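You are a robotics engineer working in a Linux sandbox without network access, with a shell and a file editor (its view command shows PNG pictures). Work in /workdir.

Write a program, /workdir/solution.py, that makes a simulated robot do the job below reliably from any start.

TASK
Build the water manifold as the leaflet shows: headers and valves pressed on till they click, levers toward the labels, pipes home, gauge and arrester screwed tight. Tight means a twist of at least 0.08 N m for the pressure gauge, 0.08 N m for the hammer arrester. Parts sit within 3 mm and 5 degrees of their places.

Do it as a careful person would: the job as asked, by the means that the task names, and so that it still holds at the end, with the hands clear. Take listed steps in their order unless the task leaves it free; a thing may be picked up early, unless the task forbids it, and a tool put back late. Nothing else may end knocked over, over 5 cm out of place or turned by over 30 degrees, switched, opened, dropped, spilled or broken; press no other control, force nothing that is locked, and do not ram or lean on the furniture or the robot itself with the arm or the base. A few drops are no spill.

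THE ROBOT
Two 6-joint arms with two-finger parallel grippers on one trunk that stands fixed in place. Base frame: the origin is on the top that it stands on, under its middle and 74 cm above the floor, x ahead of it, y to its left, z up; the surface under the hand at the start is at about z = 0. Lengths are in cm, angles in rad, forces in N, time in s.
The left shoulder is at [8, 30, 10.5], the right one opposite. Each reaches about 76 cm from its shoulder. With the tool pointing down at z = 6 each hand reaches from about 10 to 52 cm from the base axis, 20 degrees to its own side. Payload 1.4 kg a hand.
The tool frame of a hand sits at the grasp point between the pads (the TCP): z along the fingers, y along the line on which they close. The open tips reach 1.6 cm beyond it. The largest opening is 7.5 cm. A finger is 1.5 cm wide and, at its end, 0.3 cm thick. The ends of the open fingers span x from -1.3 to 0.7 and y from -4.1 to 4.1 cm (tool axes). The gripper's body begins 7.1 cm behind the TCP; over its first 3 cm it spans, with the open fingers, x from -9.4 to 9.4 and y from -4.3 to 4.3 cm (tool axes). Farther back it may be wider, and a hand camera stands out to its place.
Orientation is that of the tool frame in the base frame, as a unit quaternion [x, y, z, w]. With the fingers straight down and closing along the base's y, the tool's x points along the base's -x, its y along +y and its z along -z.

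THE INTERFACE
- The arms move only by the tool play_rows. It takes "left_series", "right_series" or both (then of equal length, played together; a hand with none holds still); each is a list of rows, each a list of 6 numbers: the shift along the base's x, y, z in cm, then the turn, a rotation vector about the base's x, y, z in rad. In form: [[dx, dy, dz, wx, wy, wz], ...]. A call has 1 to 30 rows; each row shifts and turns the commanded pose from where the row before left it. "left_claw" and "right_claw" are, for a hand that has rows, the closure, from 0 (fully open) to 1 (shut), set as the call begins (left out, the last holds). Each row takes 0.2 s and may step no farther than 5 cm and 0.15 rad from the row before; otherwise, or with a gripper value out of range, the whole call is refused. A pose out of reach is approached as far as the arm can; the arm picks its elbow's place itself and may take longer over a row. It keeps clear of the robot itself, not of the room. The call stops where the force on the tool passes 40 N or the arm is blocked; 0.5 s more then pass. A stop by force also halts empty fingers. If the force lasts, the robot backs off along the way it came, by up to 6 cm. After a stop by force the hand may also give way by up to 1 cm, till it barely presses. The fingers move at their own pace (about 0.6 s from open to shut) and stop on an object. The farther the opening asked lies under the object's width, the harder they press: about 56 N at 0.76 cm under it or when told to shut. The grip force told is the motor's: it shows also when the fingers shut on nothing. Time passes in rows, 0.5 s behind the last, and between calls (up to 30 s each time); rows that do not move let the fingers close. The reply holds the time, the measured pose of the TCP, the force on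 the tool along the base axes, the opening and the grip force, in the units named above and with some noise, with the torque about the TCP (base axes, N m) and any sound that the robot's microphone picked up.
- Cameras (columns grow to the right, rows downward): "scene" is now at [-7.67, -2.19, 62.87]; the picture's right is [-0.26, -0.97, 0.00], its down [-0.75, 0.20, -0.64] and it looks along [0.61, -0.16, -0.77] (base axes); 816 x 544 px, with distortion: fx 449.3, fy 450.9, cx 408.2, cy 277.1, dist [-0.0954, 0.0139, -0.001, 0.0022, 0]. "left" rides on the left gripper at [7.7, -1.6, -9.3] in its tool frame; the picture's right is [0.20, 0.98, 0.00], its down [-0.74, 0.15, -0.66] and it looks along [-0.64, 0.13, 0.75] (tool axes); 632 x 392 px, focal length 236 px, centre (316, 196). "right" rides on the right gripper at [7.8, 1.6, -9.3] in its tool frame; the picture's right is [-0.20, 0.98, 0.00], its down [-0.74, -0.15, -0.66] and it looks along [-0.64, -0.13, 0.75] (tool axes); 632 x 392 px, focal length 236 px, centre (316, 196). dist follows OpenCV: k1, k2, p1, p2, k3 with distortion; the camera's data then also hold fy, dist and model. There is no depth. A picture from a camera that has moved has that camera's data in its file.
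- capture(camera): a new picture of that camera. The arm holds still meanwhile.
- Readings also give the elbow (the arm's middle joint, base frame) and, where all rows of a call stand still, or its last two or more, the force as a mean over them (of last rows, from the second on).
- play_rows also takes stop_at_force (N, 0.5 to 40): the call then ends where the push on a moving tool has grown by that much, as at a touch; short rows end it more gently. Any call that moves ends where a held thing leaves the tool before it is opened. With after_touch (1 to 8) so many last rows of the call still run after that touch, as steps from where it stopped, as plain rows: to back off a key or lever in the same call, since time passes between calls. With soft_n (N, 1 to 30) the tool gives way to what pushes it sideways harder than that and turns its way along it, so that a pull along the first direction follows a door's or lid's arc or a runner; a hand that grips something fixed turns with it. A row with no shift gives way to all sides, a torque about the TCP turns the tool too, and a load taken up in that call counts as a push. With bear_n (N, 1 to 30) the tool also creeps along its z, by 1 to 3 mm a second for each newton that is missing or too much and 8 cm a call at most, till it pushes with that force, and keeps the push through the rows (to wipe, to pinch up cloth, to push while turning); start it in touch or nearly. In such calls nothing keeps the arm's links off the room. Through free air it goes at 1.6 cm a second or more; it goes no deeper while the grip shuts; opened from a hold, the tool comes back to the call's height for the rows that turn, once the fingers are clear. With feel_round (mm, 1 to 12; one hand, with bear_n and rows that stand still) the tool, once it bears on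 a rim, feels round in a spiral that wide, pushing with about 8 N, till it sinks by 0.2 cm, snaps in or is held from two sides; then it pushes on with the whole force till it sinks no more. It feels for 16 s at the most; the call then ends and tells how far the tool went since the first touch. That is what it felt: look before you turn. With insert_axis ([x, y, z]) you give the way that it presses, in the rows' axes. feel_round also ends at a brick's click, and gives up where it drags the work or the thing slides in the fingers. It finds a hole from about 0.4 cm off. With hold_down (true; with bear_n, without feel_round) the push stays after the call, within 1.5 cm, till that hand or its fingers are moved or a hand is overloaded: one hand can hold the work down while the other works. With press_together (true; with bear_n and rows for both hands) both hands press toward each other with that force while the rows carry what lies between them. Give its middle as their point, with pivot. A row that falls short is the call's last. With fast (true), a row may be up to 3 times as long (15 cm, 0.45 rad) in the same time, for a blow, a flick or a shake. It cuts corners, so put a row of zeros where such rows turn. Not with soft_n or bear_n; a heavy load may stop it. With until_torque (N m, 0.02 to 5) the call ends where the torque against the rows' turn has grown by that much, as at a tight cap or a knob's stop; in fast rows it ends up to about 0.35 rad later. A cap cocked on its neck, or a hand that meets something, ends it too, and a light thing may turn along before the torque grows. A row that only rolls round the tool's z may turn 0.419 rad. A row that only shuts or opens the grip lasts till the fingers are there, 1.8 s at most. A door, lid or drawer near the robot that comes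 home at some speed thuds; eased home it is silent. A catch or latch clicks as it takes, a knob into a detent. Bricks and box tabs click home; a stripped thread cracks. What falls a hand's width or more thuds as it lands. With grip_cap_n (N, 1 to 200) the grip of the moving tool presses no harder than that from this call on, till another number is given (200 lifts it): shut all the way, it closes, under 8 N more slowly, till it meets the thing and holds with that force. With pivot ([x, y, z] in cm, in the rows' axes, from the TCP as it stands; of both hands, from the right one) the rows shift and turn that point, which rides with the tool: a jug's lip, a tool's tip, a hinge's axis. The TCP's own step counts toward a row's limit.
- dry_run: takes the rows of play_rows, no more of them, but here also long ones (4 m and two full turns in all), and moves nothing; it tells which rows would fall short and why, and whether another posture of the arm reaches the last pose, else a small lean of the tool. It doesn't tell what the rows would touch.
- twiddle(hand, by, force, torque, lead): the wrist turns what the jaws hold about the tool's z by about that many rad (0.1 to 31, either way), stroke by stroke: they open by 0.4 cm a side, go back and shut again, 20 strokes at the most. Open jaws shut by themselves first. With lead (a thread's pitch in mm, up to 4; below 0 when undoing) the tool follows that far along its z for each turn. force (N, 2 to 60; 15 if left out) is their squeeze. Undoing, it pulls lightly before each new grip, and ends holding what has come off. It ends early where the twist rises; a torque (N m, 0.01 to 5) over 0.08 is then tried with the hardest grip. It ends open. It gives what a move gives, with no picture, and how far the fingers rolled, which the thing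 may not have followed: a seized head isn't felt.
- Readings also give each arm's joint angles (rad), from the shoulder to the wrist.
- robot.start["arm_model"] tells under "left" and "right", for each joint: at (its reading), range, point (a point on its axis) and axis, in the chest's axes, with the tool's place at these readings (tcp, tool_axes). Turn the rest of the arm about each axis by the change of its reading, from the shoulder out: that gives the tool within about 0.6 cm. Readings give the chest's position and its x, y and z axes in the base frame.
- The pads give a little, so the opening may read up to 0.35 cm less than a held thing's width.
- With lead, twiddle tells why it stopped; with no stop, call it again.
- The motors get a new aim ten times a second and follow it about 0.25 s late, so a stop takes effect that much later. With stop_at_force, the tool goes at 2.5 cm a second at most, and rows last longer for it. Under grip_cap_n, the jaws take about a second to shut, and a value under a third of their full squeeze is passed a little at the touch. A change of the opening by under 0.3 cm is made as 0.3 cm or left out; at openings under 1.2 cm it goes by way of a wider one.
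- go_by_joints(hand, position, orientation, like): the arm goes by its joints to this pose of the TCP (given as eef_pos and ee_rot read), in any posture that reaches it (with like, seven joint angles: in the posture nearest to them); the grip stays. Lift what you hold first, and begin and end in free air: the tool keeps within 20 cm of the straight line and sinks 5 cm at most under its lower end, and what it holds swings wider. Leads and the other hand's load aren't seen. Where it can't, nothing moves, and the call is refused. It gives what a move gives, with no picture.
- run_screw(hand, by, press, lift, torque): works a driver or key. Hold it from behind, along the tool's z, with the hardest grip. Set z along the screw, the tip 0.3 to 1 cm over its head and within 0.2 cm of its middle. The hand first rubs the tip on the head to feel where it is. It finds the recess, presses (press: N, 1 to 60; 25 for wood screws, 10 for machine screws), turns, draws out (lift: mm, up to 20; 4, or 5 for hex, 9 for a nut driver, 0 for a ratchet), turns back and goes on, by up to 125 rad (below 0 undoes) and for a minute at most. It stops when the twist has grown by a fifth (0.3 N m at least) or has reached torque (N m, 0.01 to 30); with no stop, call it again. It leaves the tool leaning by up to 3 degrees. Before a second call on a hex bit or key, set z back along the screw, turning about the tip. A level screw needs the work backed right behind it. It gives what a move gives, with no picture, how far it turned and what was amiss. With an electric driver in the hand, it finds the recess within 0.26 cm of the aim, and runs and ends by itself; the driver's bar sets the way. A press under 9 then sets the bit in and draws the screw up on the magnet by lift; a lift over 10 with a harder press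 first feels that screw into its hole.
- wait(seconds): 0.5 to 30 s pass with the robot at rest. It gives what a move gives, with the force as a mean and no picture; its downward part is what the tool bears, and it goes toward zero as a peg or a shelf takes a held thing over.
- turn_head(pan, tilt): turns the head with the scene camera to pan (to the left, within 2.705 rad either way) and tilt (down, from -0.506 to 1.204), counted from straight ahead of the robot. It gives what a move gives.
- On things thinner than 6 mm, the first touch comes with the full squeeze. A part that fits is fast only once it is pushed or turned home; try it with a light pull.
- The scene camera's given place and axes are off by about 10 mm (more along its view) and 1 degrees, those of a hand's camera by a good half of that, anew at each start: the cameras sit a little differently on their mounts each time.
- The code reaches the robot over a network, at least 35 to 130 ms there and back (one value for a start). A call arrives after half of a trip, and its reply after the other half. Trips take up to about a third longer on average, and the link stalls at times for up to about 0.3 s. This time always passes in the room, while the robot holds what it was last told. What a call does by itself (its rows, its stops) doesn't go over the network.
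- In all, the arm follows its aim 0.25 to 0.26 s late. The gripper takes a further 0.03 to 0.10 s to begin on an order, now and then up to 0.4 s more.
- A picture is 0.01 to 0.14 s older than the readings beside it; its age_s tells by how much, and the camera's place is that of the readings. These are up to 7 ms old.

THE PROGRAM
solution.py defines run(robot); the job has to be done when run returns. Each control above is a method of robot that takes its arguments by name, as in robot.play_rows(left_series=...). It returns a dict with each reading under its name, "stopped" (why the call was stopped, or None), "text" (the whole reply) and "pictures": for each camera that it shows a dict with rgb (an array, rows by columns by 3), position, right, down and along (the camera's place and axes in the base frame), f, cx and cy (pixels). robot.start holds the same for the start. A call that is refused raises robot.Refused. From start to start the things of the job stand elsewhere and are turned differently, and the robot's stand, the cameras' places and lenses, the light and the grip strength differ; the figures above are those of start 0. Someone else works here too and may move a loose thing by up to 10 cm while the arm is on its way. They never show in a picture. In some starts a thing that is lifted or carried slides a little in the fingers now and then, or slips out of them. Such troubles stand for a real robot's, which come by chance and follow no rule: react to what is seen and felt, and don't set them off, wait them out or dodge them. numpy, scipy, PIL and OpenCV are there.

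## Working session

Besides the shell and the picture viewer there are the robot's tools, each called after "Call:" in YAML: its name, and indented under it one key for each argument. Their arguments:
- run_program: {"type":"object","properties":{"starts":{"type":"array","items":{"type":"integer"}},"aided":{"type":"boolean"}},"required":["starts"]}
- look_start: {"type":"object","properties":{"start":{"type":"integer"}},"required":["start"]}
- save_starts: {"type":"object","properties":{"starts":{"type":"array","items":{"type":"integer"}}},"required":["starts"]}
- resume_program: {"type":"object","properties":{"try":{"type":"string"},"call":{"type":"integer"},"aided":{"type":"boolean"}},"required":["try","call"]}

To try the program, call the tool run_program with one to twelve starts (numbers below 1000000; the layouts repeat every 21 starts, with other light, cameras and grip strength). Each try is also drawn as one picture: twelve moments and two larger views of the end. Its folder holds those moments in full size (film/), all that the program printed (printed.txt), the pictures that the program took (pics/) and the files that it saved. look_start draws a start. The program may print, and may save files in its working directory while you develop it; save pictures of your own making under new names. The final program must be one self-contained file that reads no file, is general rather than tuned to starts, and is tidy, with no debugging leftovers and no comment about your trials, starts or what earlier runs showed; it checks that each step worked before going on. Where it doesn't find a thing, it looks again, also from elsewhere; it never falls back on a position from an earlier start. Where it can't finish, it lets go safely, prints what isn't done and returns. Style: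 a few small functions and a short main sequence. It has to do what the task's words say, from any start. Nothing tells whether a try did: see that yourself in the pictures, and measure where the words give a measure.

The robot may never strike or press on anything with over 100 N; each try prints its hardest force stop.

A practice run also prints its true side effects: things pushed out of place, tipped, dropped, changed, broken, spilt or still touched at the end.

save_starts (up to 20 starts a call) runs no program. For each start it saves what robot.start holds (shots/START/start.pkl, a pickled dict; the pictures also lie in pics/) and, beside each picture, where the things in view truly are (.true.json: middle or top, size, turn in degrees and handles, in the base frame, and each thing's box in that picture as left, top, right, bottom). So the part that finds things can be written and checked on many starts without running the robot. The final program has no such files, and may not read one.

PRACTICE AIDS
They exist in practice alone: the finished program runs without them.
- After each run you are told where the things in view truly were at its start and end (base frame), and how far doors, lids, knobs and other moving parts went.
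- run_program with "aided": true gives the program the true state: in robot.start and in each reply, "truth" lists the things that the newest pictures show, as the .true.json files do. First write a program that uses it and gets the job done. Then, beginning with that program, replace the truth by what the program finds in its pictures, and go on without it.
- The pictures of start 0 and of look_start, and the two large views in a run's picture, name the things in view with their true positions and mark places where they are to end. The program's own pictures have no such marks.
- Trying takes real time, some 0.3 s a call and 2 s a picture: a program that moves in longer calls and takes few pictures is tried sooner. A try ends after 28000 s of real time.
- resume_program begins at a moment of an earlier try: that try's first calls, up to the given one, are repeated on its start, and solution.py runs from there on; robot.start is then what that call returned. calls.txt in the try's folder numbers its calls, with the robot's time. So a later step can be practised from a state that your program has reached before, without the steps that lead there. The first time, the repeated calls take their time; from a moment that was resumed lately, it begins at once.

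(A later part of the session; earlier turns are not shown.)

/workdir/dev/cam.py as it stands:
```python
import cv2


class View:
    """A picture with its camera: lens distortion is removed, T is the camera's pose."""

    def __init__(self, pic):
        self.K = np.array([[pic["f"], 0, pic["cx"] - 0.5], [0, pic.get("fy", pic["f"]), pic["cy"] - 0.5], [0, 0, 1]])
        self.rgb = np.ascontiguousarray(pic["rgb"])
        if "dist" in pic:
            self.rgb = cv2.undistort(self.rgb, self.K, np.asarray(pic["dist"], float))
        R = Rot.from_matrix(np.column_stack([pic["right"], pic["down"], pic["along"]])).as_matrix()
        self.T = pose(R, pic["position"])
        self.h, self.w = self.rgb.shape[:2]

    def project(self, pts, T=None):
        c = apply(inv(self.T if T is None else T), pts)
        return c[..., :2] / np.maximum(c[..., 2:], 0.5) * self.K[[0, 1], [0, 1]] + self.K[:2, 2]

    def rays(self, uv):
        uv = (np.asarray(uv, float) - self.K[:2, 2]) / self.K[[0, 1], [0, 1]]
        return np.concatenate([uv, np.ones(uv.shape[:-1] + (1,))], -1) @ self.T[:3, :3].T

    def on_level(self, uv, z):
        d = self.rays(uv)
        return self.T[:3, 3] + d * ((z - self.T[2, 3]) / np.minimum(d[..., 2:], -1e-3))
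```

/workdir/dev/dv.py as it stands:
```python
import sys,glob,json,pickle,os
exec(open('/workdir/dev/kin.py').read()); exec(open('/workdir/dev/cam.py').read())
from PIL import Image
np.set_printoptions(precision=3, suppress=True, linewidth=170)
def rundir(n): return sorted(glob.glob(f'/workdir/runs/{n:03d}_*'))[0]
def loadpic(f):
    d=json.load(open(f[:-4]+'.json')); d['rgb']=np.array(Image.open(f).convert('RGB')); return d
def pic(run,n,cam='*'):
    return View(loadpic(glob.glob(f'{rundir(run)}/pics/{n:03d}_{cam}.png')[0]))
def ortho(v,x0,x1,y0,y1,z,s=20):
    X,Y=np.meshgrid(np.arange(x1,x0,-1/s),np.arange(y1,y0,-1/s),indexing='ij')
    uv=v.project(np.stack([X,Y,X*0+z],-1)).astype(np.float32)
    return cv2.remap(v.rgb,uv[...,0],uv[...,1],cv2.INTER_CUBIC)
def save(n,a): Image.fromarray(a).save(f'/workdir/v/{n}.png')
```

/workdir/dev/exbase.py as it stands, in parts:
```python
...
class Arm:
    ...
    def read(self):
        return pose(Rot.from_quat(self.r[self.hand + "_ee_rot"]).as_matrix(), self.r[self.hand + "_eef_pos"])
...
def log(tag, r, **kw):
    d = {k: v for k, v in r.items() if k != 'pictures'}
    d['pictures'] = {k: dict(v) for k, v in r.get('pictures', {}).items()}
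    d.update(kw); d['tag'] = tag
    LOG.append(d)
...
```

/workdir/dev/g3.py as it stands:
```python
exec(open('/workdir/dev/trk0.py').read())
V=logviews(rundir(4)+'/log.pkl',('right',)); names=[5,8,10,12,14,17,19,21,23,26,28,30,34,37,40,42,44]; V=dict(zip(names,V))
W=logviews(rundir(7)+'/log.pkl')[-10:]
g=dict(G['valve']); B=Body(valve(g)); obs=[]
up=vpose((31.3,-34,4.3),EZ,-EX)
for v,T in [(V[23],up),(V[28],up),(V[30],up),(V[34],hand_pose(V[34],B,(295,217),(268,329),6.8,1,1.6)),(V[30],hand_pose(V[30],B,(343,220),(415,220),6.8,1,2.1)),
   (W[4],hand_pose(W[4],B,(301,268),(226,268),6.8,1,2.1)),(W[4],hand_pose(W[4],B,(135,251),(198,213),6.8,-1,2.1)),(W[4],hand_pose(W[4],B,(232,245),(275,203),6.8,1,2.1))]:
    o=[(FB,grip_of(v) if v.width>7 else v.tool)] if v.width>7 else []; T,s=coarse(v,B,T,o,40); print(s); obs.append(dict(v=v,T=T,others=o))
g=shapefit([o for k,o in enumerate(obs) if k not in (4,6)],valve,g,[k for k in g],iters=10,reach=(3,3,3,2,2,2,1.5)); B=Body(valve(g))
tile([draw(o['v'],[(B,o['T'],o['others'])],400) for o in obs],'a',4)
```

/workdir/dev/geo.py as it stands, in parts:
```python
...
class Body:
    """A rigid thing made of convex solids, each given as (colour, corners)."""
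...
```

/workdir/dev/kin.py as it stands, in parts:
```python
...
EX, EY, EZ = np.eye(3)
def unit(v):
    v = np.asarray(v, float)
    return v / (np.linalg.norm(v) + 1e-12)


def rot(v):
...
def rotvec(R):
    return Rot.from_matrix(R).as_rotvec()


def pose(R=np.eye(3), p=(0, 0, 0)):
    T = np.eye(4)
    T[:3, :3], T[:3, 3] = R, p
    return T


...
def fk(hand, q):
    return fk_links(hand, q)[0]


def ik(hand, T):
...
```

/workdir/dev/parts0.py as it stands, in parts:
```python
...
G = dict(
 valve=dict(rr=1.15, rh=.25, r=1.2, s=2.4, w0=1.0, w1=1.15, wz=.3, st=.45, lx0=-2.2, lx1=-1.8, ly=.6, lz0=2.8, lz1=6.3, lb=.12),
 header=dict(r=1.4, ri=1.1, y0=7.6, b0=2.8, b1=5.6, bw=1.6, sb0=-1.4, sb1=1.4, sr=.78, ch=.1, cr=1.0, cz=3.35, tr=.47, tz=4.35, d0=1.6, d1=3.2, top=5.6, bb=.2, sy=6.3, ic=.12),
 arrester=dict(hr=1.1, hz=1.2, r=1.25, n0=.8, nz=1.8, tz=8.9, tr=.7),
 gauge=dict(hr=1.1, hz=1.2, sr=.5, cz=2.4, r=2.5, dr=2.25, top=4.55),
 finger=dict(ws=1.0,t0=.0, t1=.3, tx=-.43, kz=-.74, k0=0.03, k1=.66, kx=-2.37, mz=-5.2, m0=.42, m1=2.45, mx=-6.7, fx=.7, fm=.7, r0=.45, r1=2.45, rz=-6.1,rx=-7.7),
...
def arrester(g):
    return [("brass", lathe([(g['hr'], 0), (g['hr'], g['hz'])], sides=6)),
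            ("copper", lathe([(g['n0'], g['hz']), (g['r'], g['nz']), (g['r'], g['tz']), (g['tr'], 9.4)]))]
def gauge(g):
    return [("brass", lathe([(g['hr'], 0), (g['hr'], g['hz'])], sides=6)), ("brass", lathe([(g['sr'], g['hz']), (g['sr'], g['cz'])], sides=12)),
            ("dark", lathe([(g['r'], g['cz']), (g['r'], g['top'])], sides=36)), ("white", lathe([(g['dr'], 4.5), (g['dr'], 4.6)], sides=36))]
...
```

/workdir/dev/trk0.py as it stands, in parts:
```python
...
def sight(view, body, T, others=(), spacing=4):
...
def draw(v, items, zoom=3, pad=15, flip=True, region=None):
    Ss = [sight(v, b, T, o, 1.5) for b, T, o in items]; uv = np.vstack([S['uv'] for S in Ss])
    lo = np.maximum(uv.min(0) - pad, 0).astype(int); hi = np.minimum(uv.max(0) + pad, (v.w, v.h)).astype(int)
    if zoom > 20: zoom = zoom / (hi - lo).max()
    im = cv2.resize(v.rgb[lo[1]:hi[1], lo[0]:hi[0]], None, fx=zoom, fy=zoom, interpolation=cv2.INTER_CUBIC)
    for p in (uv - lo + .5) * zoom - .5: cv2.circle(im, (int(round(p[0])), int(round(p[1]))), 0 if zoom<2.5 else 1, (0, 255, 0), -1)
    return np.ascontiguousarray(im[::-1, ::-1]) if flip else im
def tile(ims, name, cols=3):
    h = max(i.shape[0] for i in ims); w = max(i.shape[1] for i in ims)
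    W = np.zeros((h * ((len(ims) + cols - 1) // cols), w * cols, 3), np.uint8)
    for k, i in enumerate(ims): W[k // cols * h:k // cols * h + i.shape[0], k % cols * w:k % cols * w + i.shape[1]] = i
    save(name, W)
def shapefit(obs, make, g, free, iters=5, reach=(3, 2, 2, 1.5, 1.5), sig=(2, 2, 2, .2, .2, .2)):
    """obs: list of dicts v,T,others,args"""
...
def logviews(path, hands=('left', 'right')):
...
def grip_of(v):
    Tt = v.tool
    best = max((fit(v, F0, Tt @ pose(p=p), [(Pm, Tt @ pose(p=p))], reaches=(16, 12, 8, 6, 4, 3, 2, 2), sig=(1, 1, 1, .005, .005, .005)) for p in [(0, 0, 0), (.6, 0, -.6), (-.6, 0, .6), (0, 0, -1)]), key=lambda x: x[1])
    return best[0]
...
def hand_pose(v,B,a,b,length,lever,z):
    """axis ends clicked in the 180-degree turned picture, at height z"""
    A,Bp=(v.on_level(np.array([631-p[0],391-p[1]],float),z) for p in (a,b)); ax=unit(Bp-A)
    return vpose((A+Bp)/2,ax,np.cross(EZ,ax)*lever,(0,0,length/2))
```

View /workdir/v/a.png

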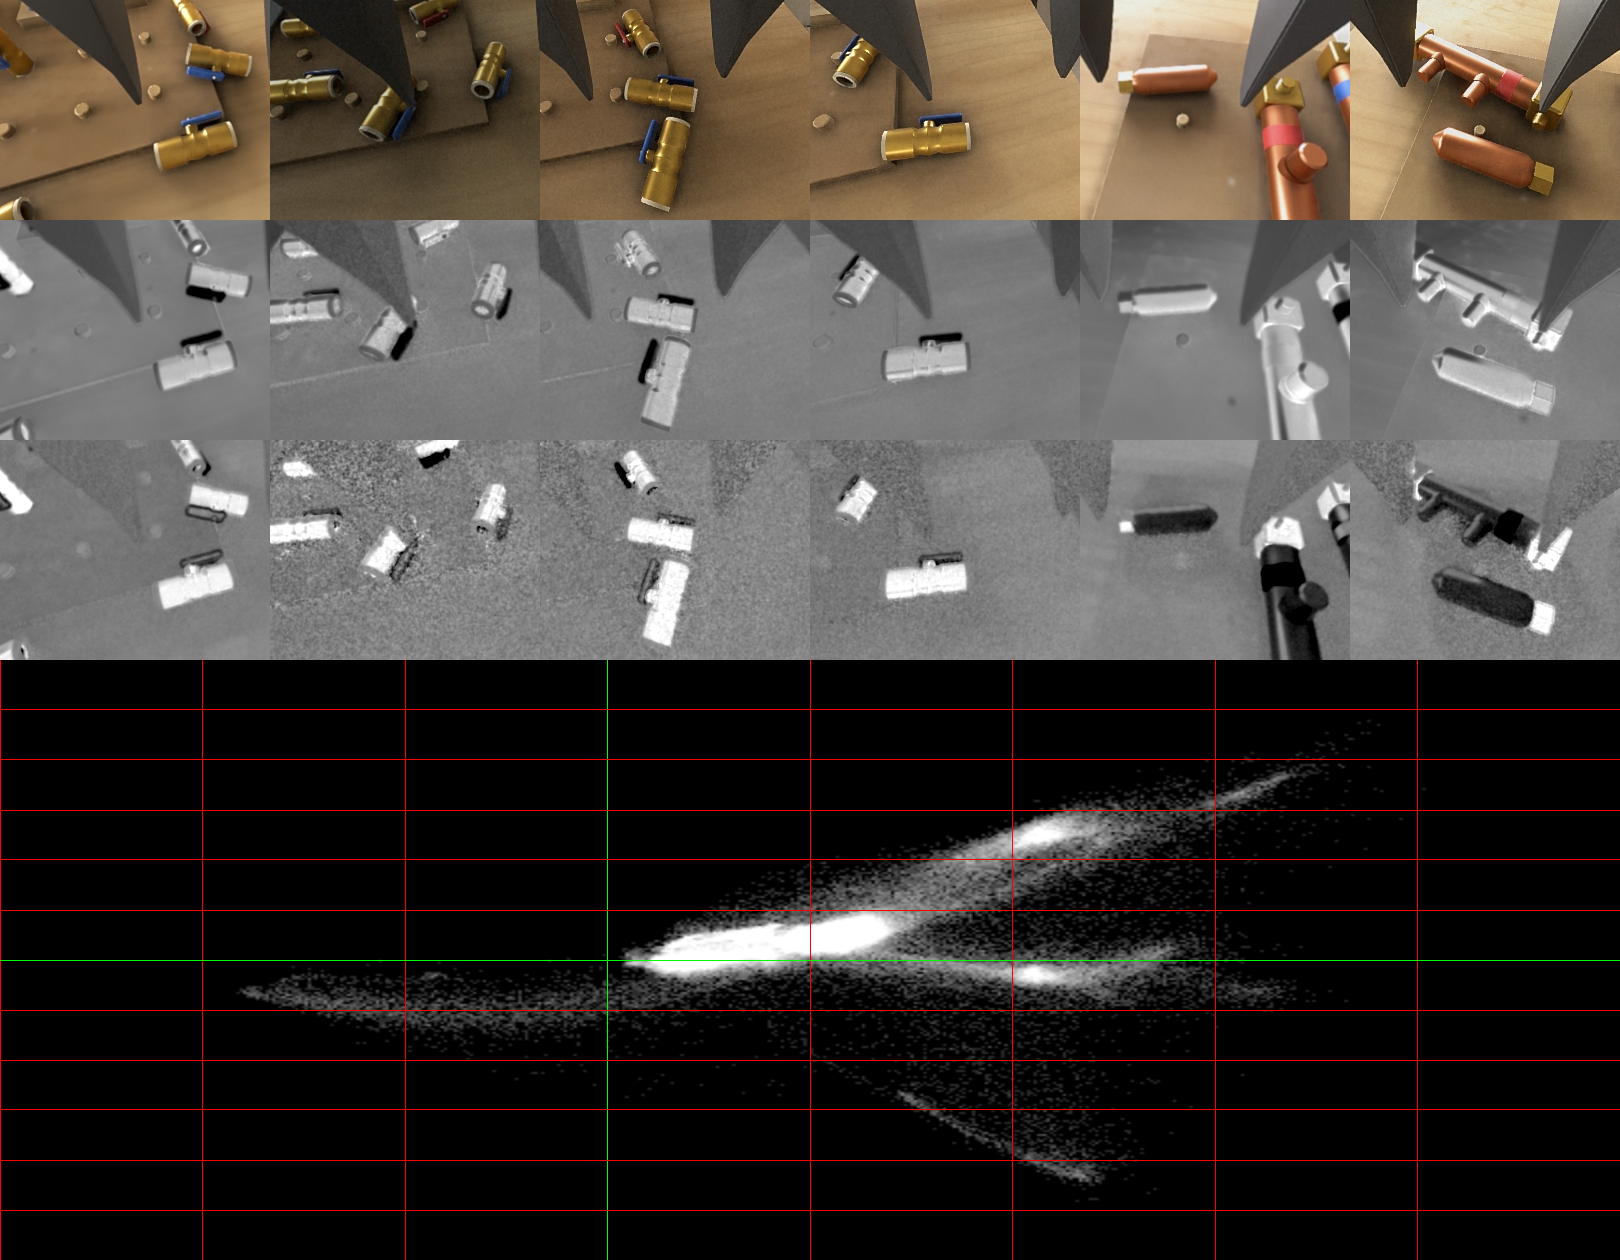

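```bash
cd /workdir; cat dev/ex2.py | head -60; cat > dev/k1.py <<'E'
exec(open('/workdir/dev/dv.py').read())
def jacobian(hand,q):
    T=fk(hand,q); J=np.zeros((6,6))
    for i in range(6):
        U=fk(hand,q+1e-5*np.eye(6)[i]); J[:,i]=np.r_[(U[:3,3]-T[:3,3])/100,rotvec(U[:3,:3]@T[:3,:3].T)]/1e-5
    return J
for f in sorted(glob.glob('runs/006_*/log.pkl'))[:4]:
    L=pickle.load(open(f,'rb'))
    for h in ('right','left'):
        E=[];Tq=[];Q=[]
        for d in L:
            if d['tag']=='play' and d['hand']==h and not d['stopped']:
                q=ik(h,pose(Rot.from_quat(d[h+'_ee_rot']).as_matrix(),d[h+'_eef_pos'])); qc=ik(h,d['cmd'])
                E.append(qc-q); Tq.append(-jacobian(h,q).T@np.r_[d[h+'_force'],d[h+'_torque']]); Q.append(q)
        E,Tq=np.array(E),np.array(Tq)
        fit=[np.polyfit(E[:,i],Tq[:,i],1) for i in range(6)]
        print(f[9:16],h,len(E),'kp',np.array(fit)[:,0].round(1),'e0',(-np.array(fit)[:,1]/np.array(fit)[:,0]*1e3).round(1),'res',np.array([np.std(np.polyval(fit[i],E[:,i])-Tq[:,i]) for i in range(6)]).round(2))
        print('     hi',(np.percentile(E,85,axis=0)*1e3).round(1),'lo',(np.percentile(E,15,axis=0)*1e3).round(1))
E
python3 dev/k1.py
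```

```text
def run(robot):
    np.set_printoptions(precision=4, suppress=True, linewidth=170)
    R, L = Arm(robot, 'right'), Arm(robot, 'left')
    t0 = time.time()
    R.go(tilted('right', (20, -50, 22), 30))
    R.go(tilted('right', (33, -12, 16), 25))
    q0 = ik('right', R.cmd)
    amp = np.array([.008, .02, .021, .024, .018, .014]); sg = np.array([1, 1, -1, 1, 1, 1])
    for hold, a0, a1 in [(1, 2.5, .8), (1, 1.8, .8), (2, 1.7, .8)]:
      for rep in range(4):
        playq(R, [q0 + amp * sg * (-1) ** rep, q0 + 2 * amp * sg * (-1) ** rep])
        n = 14 // hold
        qs = [q0 + amp * sg * (-1) ** k * (a0 + (a1 - a0) * k / n) for k in range(n) for _ in range(hold)] + [q0]
        try: playq(R, [q0] + qs)
        except robot.Refused as e: print(e); continue
        print('dither', hold, a0, ik('right', R.read()) - q0, R.read()[:3, 3] - fk('right', q0)[:3, 3], R.r['right_force'], R.r['time'])
    rng = np.random.default_rng(1)
    for A in (R, L):
        k = 0
        while k < 26:
            p = np.array([rng.uniform(24, 40), rng.uniform(-24, 6), rng.uniform(11, 20)])
            T = tilted(A.hand, p, rng.uniform(0, 45), 0) @ pose(rot([rng.uniform(-.4, .4), 0, 0]) @ rot([0, 0, rng.uniform(-1, 1)]))
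            q = ik(A.hand, T)
            c = apply(T, (7.7, 0, -9.3)); al = T[:3, :3] @ (-.64, 0, .75)
            if margin(q) < .15 or c[2] < 13 or al[2] > -.4 or np.linalg.norm((c + al * (1 - c[2]) / al[2])[:2] - (38, -10)) > 14: continue
            k += 1
            if k == 1 and A is L:
                R.go(tilted('right', (25, -35, 24), 30)); L.go(tilted('left', (35, 20, 20), 30))
            A.go(T); t1 = time.time(); cap(robot, A.hand); print(time.time() - t1)
    print(time.time() - t0)
    dump()
start11 right 53 kp [ 24.1 -18.7  60.  -15.5  -2.3   1.4] e0 [ -0.1 -15.4   8.6 -10.3  -1.5   6.8] res [0.22 0.26 0.52 0.67 0.12 0.08]
     hi [10.3 12.6 26.7 24.4 21.1 24.8] lo [-11.1 -30.  -18.  -34.7 -24.5 -22.8]
start11 left 27 kp [ -1.2 -18.8  67.4 -22.6   2.    1. ] e0 [-61.4 -14.5  -0.4  -7.1  -1.4  16. ] res [0.4  0.48 0.54 0.93 0.12 0.13]
     hi [11.5 27.4 21.3 25.2 31.9 40.9] lo [ -4.9 -29.  -28.6 -34.2 -29.5 -31.6]
start13 right 53 kp [ 18.8 -17.4  54.1 -12.4  -2.3   1.8] e0 [  0.8 -12.7   5.2  -5.4   0.7   2. ] res [0.22 0.24 0.58 0.66 0.13 0.08]
     hi [ 9.4 13.6 25.5 26.9 22.9 29.8] lo [ -9.4 -26.6 -18.7 -30.1 -24.8 -33.9]
start13 left 27 kp [ 17.8 -18.4  67.5 -23.4   1.3   0.1] e0 [  5.9 -14.7   1.5  -8.3   6.1  83.4] res [0.42 0.43 0.7  0.92 0.12 0.13]
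     hi [ 9.9 26.  23.2 29.2 33.1 37. ] lo [ -2.9 -30.1 -23.3 -38.2 -30.9 -24.7]
start20 right 53 kp [ 15.3 -20.8  55.9 -15.8  -0.1   0.9] e0 [  3.5 -10.9   4.4  -7.   21.1   5.2] res [0.22 0.29 0.53 0.69 0.09 0.07]
     hi [ 8.6 15.7 26.  26.4 24.6 23.8] lo [ -5.1 -25.2 -23.3 -28.2 -24.8 -28.6]
start20 left 27 kp [ 22.8 -16.   74.5 -23.8   1.8   0.3] e0 [  7.2 -13.3  -1.   -4.   -4.2  37.5] res [0.36 0.52 0.47 0.91 0.12 0.12]
     hi [ 8.8 25.1 22.1 27.5 34.7 39. ] lo [ -1.5 -29.5 -24.2 -35.7 -29.  -27.9]
start3/ right 53 kp [ 17.2 -26.   60.6 -16.6  -2.    1.6] e0 [ -1.6 -12.3   7.2  -7.3  -0.6   5.3] res [0.22 0.26 0.55 0.71 0.11 0.07]
     hi [ 5.7 10.  29.7 25.1 19.1 23.4] lo [-11.5 -27.1 -16.2 -27.7 -23.7 -35.4]
start3/ left 27 kp [  8.  -15.2  67.6 -21.5   2.1   1. ] e0 [  6.8 -18.    5.4 -10.1   4.   12.4] res [0.4  0.46 0.47 0.81 0.08 0.11]
     hi [ 9.2 24.3 25.8 29.3 28.7 38.4] lo [ -3.6 -36.  -21.1 -41.6 -28.1 -26.9]
```

```bash
cd /workdir; cat > dev/k2.py <<'E'
exec(open('/workdir/dev/k1.py').read().split('for f in')[0])
from scipy.optimize import least_squares
L=pickle.load(open('runs/006_start13/log.pkl','rb')); h='right'; D=[]
for d in L:
    if d['tag']=='play' and d['hand']==h and not d['stopped']:
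        q=ik(h,pose(Rot.from_quat(d[h+'_ee_rot']).as_matrix(),d[h+'_eef_pos'])); D.append((ik(h,d['cmd'])-q,jacobian(h,q),np.r_[d[h+'_force'],d[h+'_torque']]))
print(np.std([w for _,_,w in D],0))
def model(x,kind):
    out=[]
    for e,J,w in D:
        t=x[:6]*e+x[6:12]
        if kind==0: F=np.r_[np.linalg.lstsq(J[:3].T,t,rcond=None)[0]]
        if kind==1: F=np.linalg.solve(J[:3,:3].T,t[:3])
        if kind==2:
            W=np.diag([1,1,1,x[12],x[12],x[12]]); F=np.linalg.solve(J@J.T+np.diag([x[13]**2]*3+[x[12]**2]*3),J@t)[:3]
        out.append(F+w[:3])
    return np.ravel(out)
for kind in range(3):
    r=least_squares(lambda x:np.r_[model(x,kind),x[6:12]*.3],np.r_[80,80,80,10,10,10,np.zeros(6),1,.05],loss='soft_l1'); print(kind,r.x,np.std(r.fun))
E
python3 dev/k2.py; grep -a -m3 -A12 'text' /dev/null; python3 - <<'E'
import pickle
L=pickle.load(open('/workdir/runs/006_start13/log.pkl','rb')); print(L[20]['text'][:1500] if L[20]['tag']=='play' else L[21]['text'][:1500])
E
```

```text
[2.329 2.113 1.956 0.062 0.058 0.052]
0 [21.509 14.987 89.46  -0.648 -6.846 19.152 -0.514 -0.063 -0.33   0.022 -0.466  1.602  1.     0.05 ] 1.1507303839461014
1 [  18.656  -10.629   48.068 -307.531  -85.244   21.226    0.025   -0.149   -0.198    0.       0.       0.       1.       0.05 ] 1.4312795964825276
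2 [31.054 43.495 43.314  9.195 12.774  1.744 -0.652  0.275 -0.148  0.181 -0.239  0.748 -0.002  0.159] 0.9687426181977422
time: 50.8
left_eef_pos: [39.9, 29.16, 11.6]
left_ee_rot: [-0.003, 1.0, -0.011, 0.001]
left_force: [0.2, 0.2, -0.2]
left_torque: [0.02, 0.01, -0.06]
left_width: 7.5
left_finger_force: 0.0
left_joint angles: [0.012, 0.433, 0.0, 1.333, 1.374, 1.548, 0.016]
left_elbow: [19.1, 29.83, 34.5]
right_eef_pos: [32.99, -12.1, 15.78]
right_ee_rot: [-0.288, 0.932, 0.067, 0.21]
right_force: [2.1, 3.2, 1.7]
right_torque: [-0.03, 0.03, -0.09]
right_width: 7.5
right_finger_force: 0.0
right_joint angles: [0.581, -0.042, 0.0, 1.754, 0.984, 1.559, -0.016]
right_elbow: [6.68, -29.5, 36.92]
right joints allow a turn about the tool's z of: [2.094, -2.094]
chest position: [0.01, 0.01, 10.5]
chest axes: [[1.0, 0.0, 0.0], [0.0, 1.0, 0.0], [0.0, 0.0, 1.0]]
head pan, tilt: [-0.113, 0.925]
```

```bash
cd /workdir
cat > dev/trk1.py <<'E'
exec(open('/workdir/dev/trk0.py').read())
M3=np.array([[1/3,1/3,1/3],[1,0,-1],[-.585,1,-.415]],np.float32).T
PROTO=np.array([(0,1,.55),(0,1,-.48),(0,1,-1.4),(0,-.5,-.15),(.35,.15,0),(-.35,.1,0),(.3,.28,.14),(0,0,0),(0,.55,0),(0,.4,0)],np.float32)
def prep(v):
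    v.f32=v.rgb.astype(np.float32)
    l=np.log(cv2.GaussianBlur(v.f32,(0,0),.6)+10)@M3
    low=l[:150].reshape(-1,3); wood=low[low[:,1]>np.percentile(low[:,1],45)]
    l=l-np.median(wood,0)+(0,.58,0)
    v.feat=np.clip(l*np.float32((.5,1,4)),(-9,-.5,-1.4),(9,1,.56)).astype(np.float32); return v
MODE=[1]
def search(v,S,reach):
    if not hasattr(v,'feat'): prep(v)
    s=np.arange(-reach-3,reach+3.01,.5); i=np.arange(len(S['uv']))
    xy=(S['uv'][:,None]+s[None,:,None]*S['n'][:,None]).astype(np.float32)
    tang=np.c_[S['n'][:,1],-S['n'][:,0]][:,None].astype(np.float32)
    def prof(im): return sum(cv2.remap(im,*(xy+k*tang).transpose(2,0,1),cv2.INTER_LINEAR,borderMode=cv2.BORDER_REPLICATE) for k in (-1,0,1))/3
    def step(f,w): c=np.cumsum(f,1)-f/2; n=f.shape[1]; return (2*c[:,6:n-6]-c[:,6-w:n-6-w]-c[:,6+w:n-6+w])/w
    d=PROTO[S['cin']]-PROTO[S['cout']]; d/=np.linalg.norm(d,axis=1)[:,None]
    g=(step(prof(v.feat),5)*d[:,None]).sum(2); s=s[6:-6]
    k=np.argmax(g*np.exp(-.5*(s/reach)**2),1); st=g[i,k]
    if MODE[0]:
        c=prof(v.f32)
        if MODE[0]==2: c=c**2/255
        e=(step(c,3)*step(c,6)[i,k][:,None]).sum(2)
        near=np.abs(np.arange(len(s))-k[:,None])<=2
        k=np.argmax(np.where(near,e,-1e9),1); g=e
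    k=np.clip(k,1,len(s)-2); a,b,c=g[i,k-1],g[i,k],g[i,k+1]
    return s[k]+.5*np.clip(.5*(a-c)/np.minimum(a-2*b+c,-1e-6),-1,1),st
def coarse(v,B,T,others=(),R=36):
    if not hasattr(v,'feat'): prep(v)
    S=sight(v,B,T,others,4); l=cv2.GaussianBlur(v.feat,(0,0),1.3); sh=np.mgrid[-R:R+1:2,-R:R+1:2].reshape(2,-1).T
    d=PROTO[S['cin']]-PROTO[S['cout']]; d/=np.linalg.norm(d,axis=1)[:,None]
    def at(o): xy=np.clip(S['uv'][None]+o*S['n']+sh[:,None],0,(v.w-1,v.h-1)).round().astype(int); return l[xy[...,1],xy[...,0]]
    sc=np.clip(((at(-2.5)-at(2.5))*d).sum(2),-.2,.4).mean(1); out=[]
    for _ in range(3):
        k=sc.argmax(); c=S['uv'].mean(0); a,b=unit(v.rays(c)),unit(v.rays(c+sh[k])); sc[np.abs(sh-sh[k]).max(1)<7]=-9
        D=pose(p=v.T[:3,3])@pose(rot(np.cross(a,b)))@pose(p=-v.T[:3,3]); out.append(fit(v,B,D@T,others,(8,6,4,3,2,2),sig=(1,1,1,.1,.1,.1)))
    return max(out,key=lambda x:x[1])
E
sed -i "s/trk0.py/trk1.py/; s/hand_pose(W\[4\],B,(135,251),(198,213),6.8,-1,2.1)/hand_pose(W[4],B,(198,213),(135,251),6.8,1,2.1)/; s/if k not in (4,6)\],valve,g,\[k for k in g\]/if k not in (4,)],valve,g,[k for k in g if k!='lb']/" dev/g3.py; python3 dev/g3.py
```

```text
0.631578947368421
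0.6111111111111112
0.4431818181818182
0.6371681415929203
0.68
0.7162162162162162
0.5614035087719298
0.6229508196721312
res 0.226 {'rr': 1.138, 'rh': 0.307, 'r': 1.131, 's': 2.396, 'w0': 0.983, 'w1': 1.075, 'wz': 0.177, 'st': 0.514, 'lx0': -2.233, 'lx1': -1.782, 'ly': 0.698, 'lz0': 2.662, 'lz1': 6.412, 'lb': 0.12}
```

View /workdir/v/a.png

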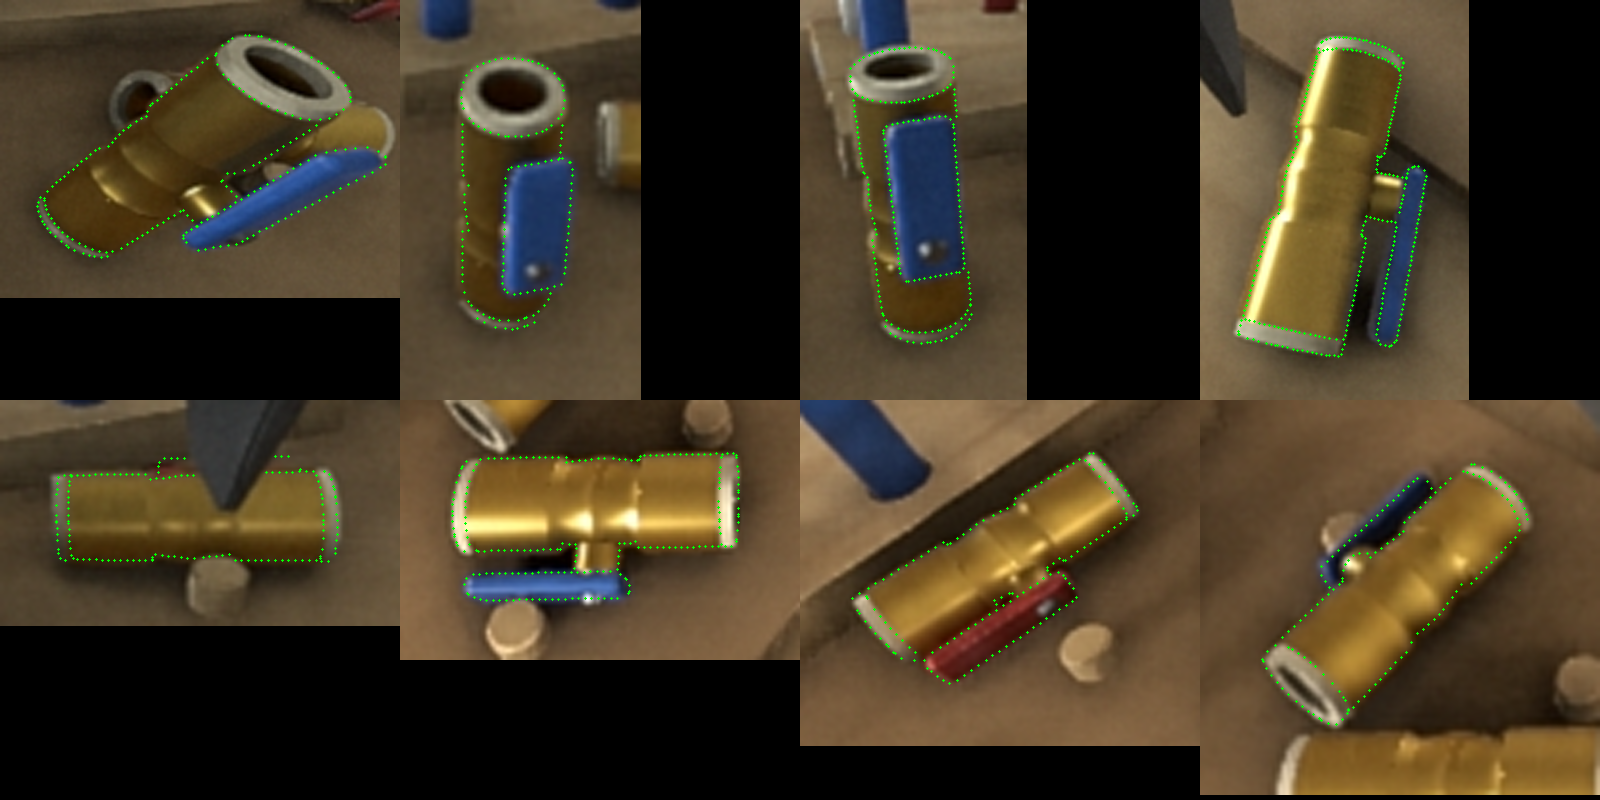

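```bash
cd /workdir; python3 - <<'E'
s=open('dev/parts0.py').read()
import re
s=re.sub(r" valve=dict\(.*"," valve=dict(rr=1.15, rh=.3, r=1.16, s=2.4, w0=1.0, w1=1.1, wz=.2, st=.5, lx0=-2.22, lx1=-1.8, ly=.7, lz0=2.7, lz1=6.4, lb=.12),",s)
s=re.sub(r" arrester=dict\(.*"," arrester=dict(hr=1.1, hz=1.4, r=1.25, n0=.85, nz=2.1, tz=8.4, tr=.3),",s)
open('dev/parts0.py','w').write(s)
E
cat > dev/g4.py <<'E'
exec(open('/workdir/dev/trk1.py').read())
def startview(s,h):
    r=pickle.load(open(f'shots/{s}/start.pkl','rb')); v=View(r['pictures'][h]); v.K[:2,2]+=(-.19,.4); v.tool=pose(Rot.from_quat(r[h+'_ee_rot']).as_matrix(),r[h+'_eef_pos']); return v
V=logviews(rundir(4)+'/log.pkl'); names=[5,8,10,12,14,17,19,21,23,26,28,30,34,37,40,42,44,48,50,52,54,57]; V=dict(zip(names,V))
g=dict(G['arrester']); B=Body(arrester(g)); obs=[]
for v,a,b in [(V[48],(375,260),(266,200)),(V[50],(190,368),(40,305)),(startview(2,'left'),(245,350),(295,230)),(startview(10,'left'),(402,310),(283,266)),(startview(17,'left'),(358,325),(365,220)),(startview(12,'left'),(238,222),(345,222)),(startview(8,'left'),(233,292),(320,212))]:
    o=[(FB,grip_of(v))]; T=hand_pose(v,B,a,b,9.4,1,2.15)
    T,s=max((coarse(v,B,T@pose(rot(EZ*k)),o,14) for k in (0,.26,.52,.78)),key=lambda x:x[1]); print(s); obs.append(dict(v=v,T=T,others=o))
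g=shapefit(obs,arrester,g,list(g),iters=10,reach=(4,3,3,2,2,2,1.5)); B=Body(arrester(g))
ims=[draw(o['v'],[(B,o['T'],o['others'])],400) for o in obs]
g=dict(G['gauge']); B=Body(gauge(g)); obs=[]
W=logviews(rundir(7)+'/log.pkl')[-1]
for v,uv in [(V[54],(140,289)),(V[57],(311,250)),(V[34],(33,32)),(W,(500,337))]:
    T=pose(p=v.on_level(np.array([631-uv[0],391-uv[1]],float),5.5)-EZ*4.6)
    T,s=max((coarse(v,B,T@pose(rot(EZ*k)),[],14) for k in (0,.26,.52,.78)),key=lambda x:x[1]); print(s); obs.append(dict(v=v,T=T,others=[]))
g=shapefit(obs,gauge,g,[k for k in g if k not in 'r top'.split()],iters=10,reach=(4,3,3,2,2,2,1.5)); B=Body(gauge(g))
tile(ims+[draw(o['v'],[(B,o['T'],o['others'])],400) for o in obs],'a',4)
E
python3 dev/g4.py
```

```text
0.8051948051948052
0.7164179104477612
0.782608695652174
0.8055555555555556
0.6896551724137931
0.5
0.7878787878787878
res 0.246 {'hr': 1.087, 'hz': 1.305, 'r': 1.23, 'n0': 0.806, 'nz': 1.988, 'tz': 8.44, 'tr': 0.37}
0.8214285714285714
0.8877551020408163
0.5217391304347826
0.8108108108108109
res 0.165 {'hr': 1.171, 'hz': 1.307, 'sr': 0.524, 'cz': 2.416, 'r': 2.5, 'dr': 2.29, 'top': 4.55}
```

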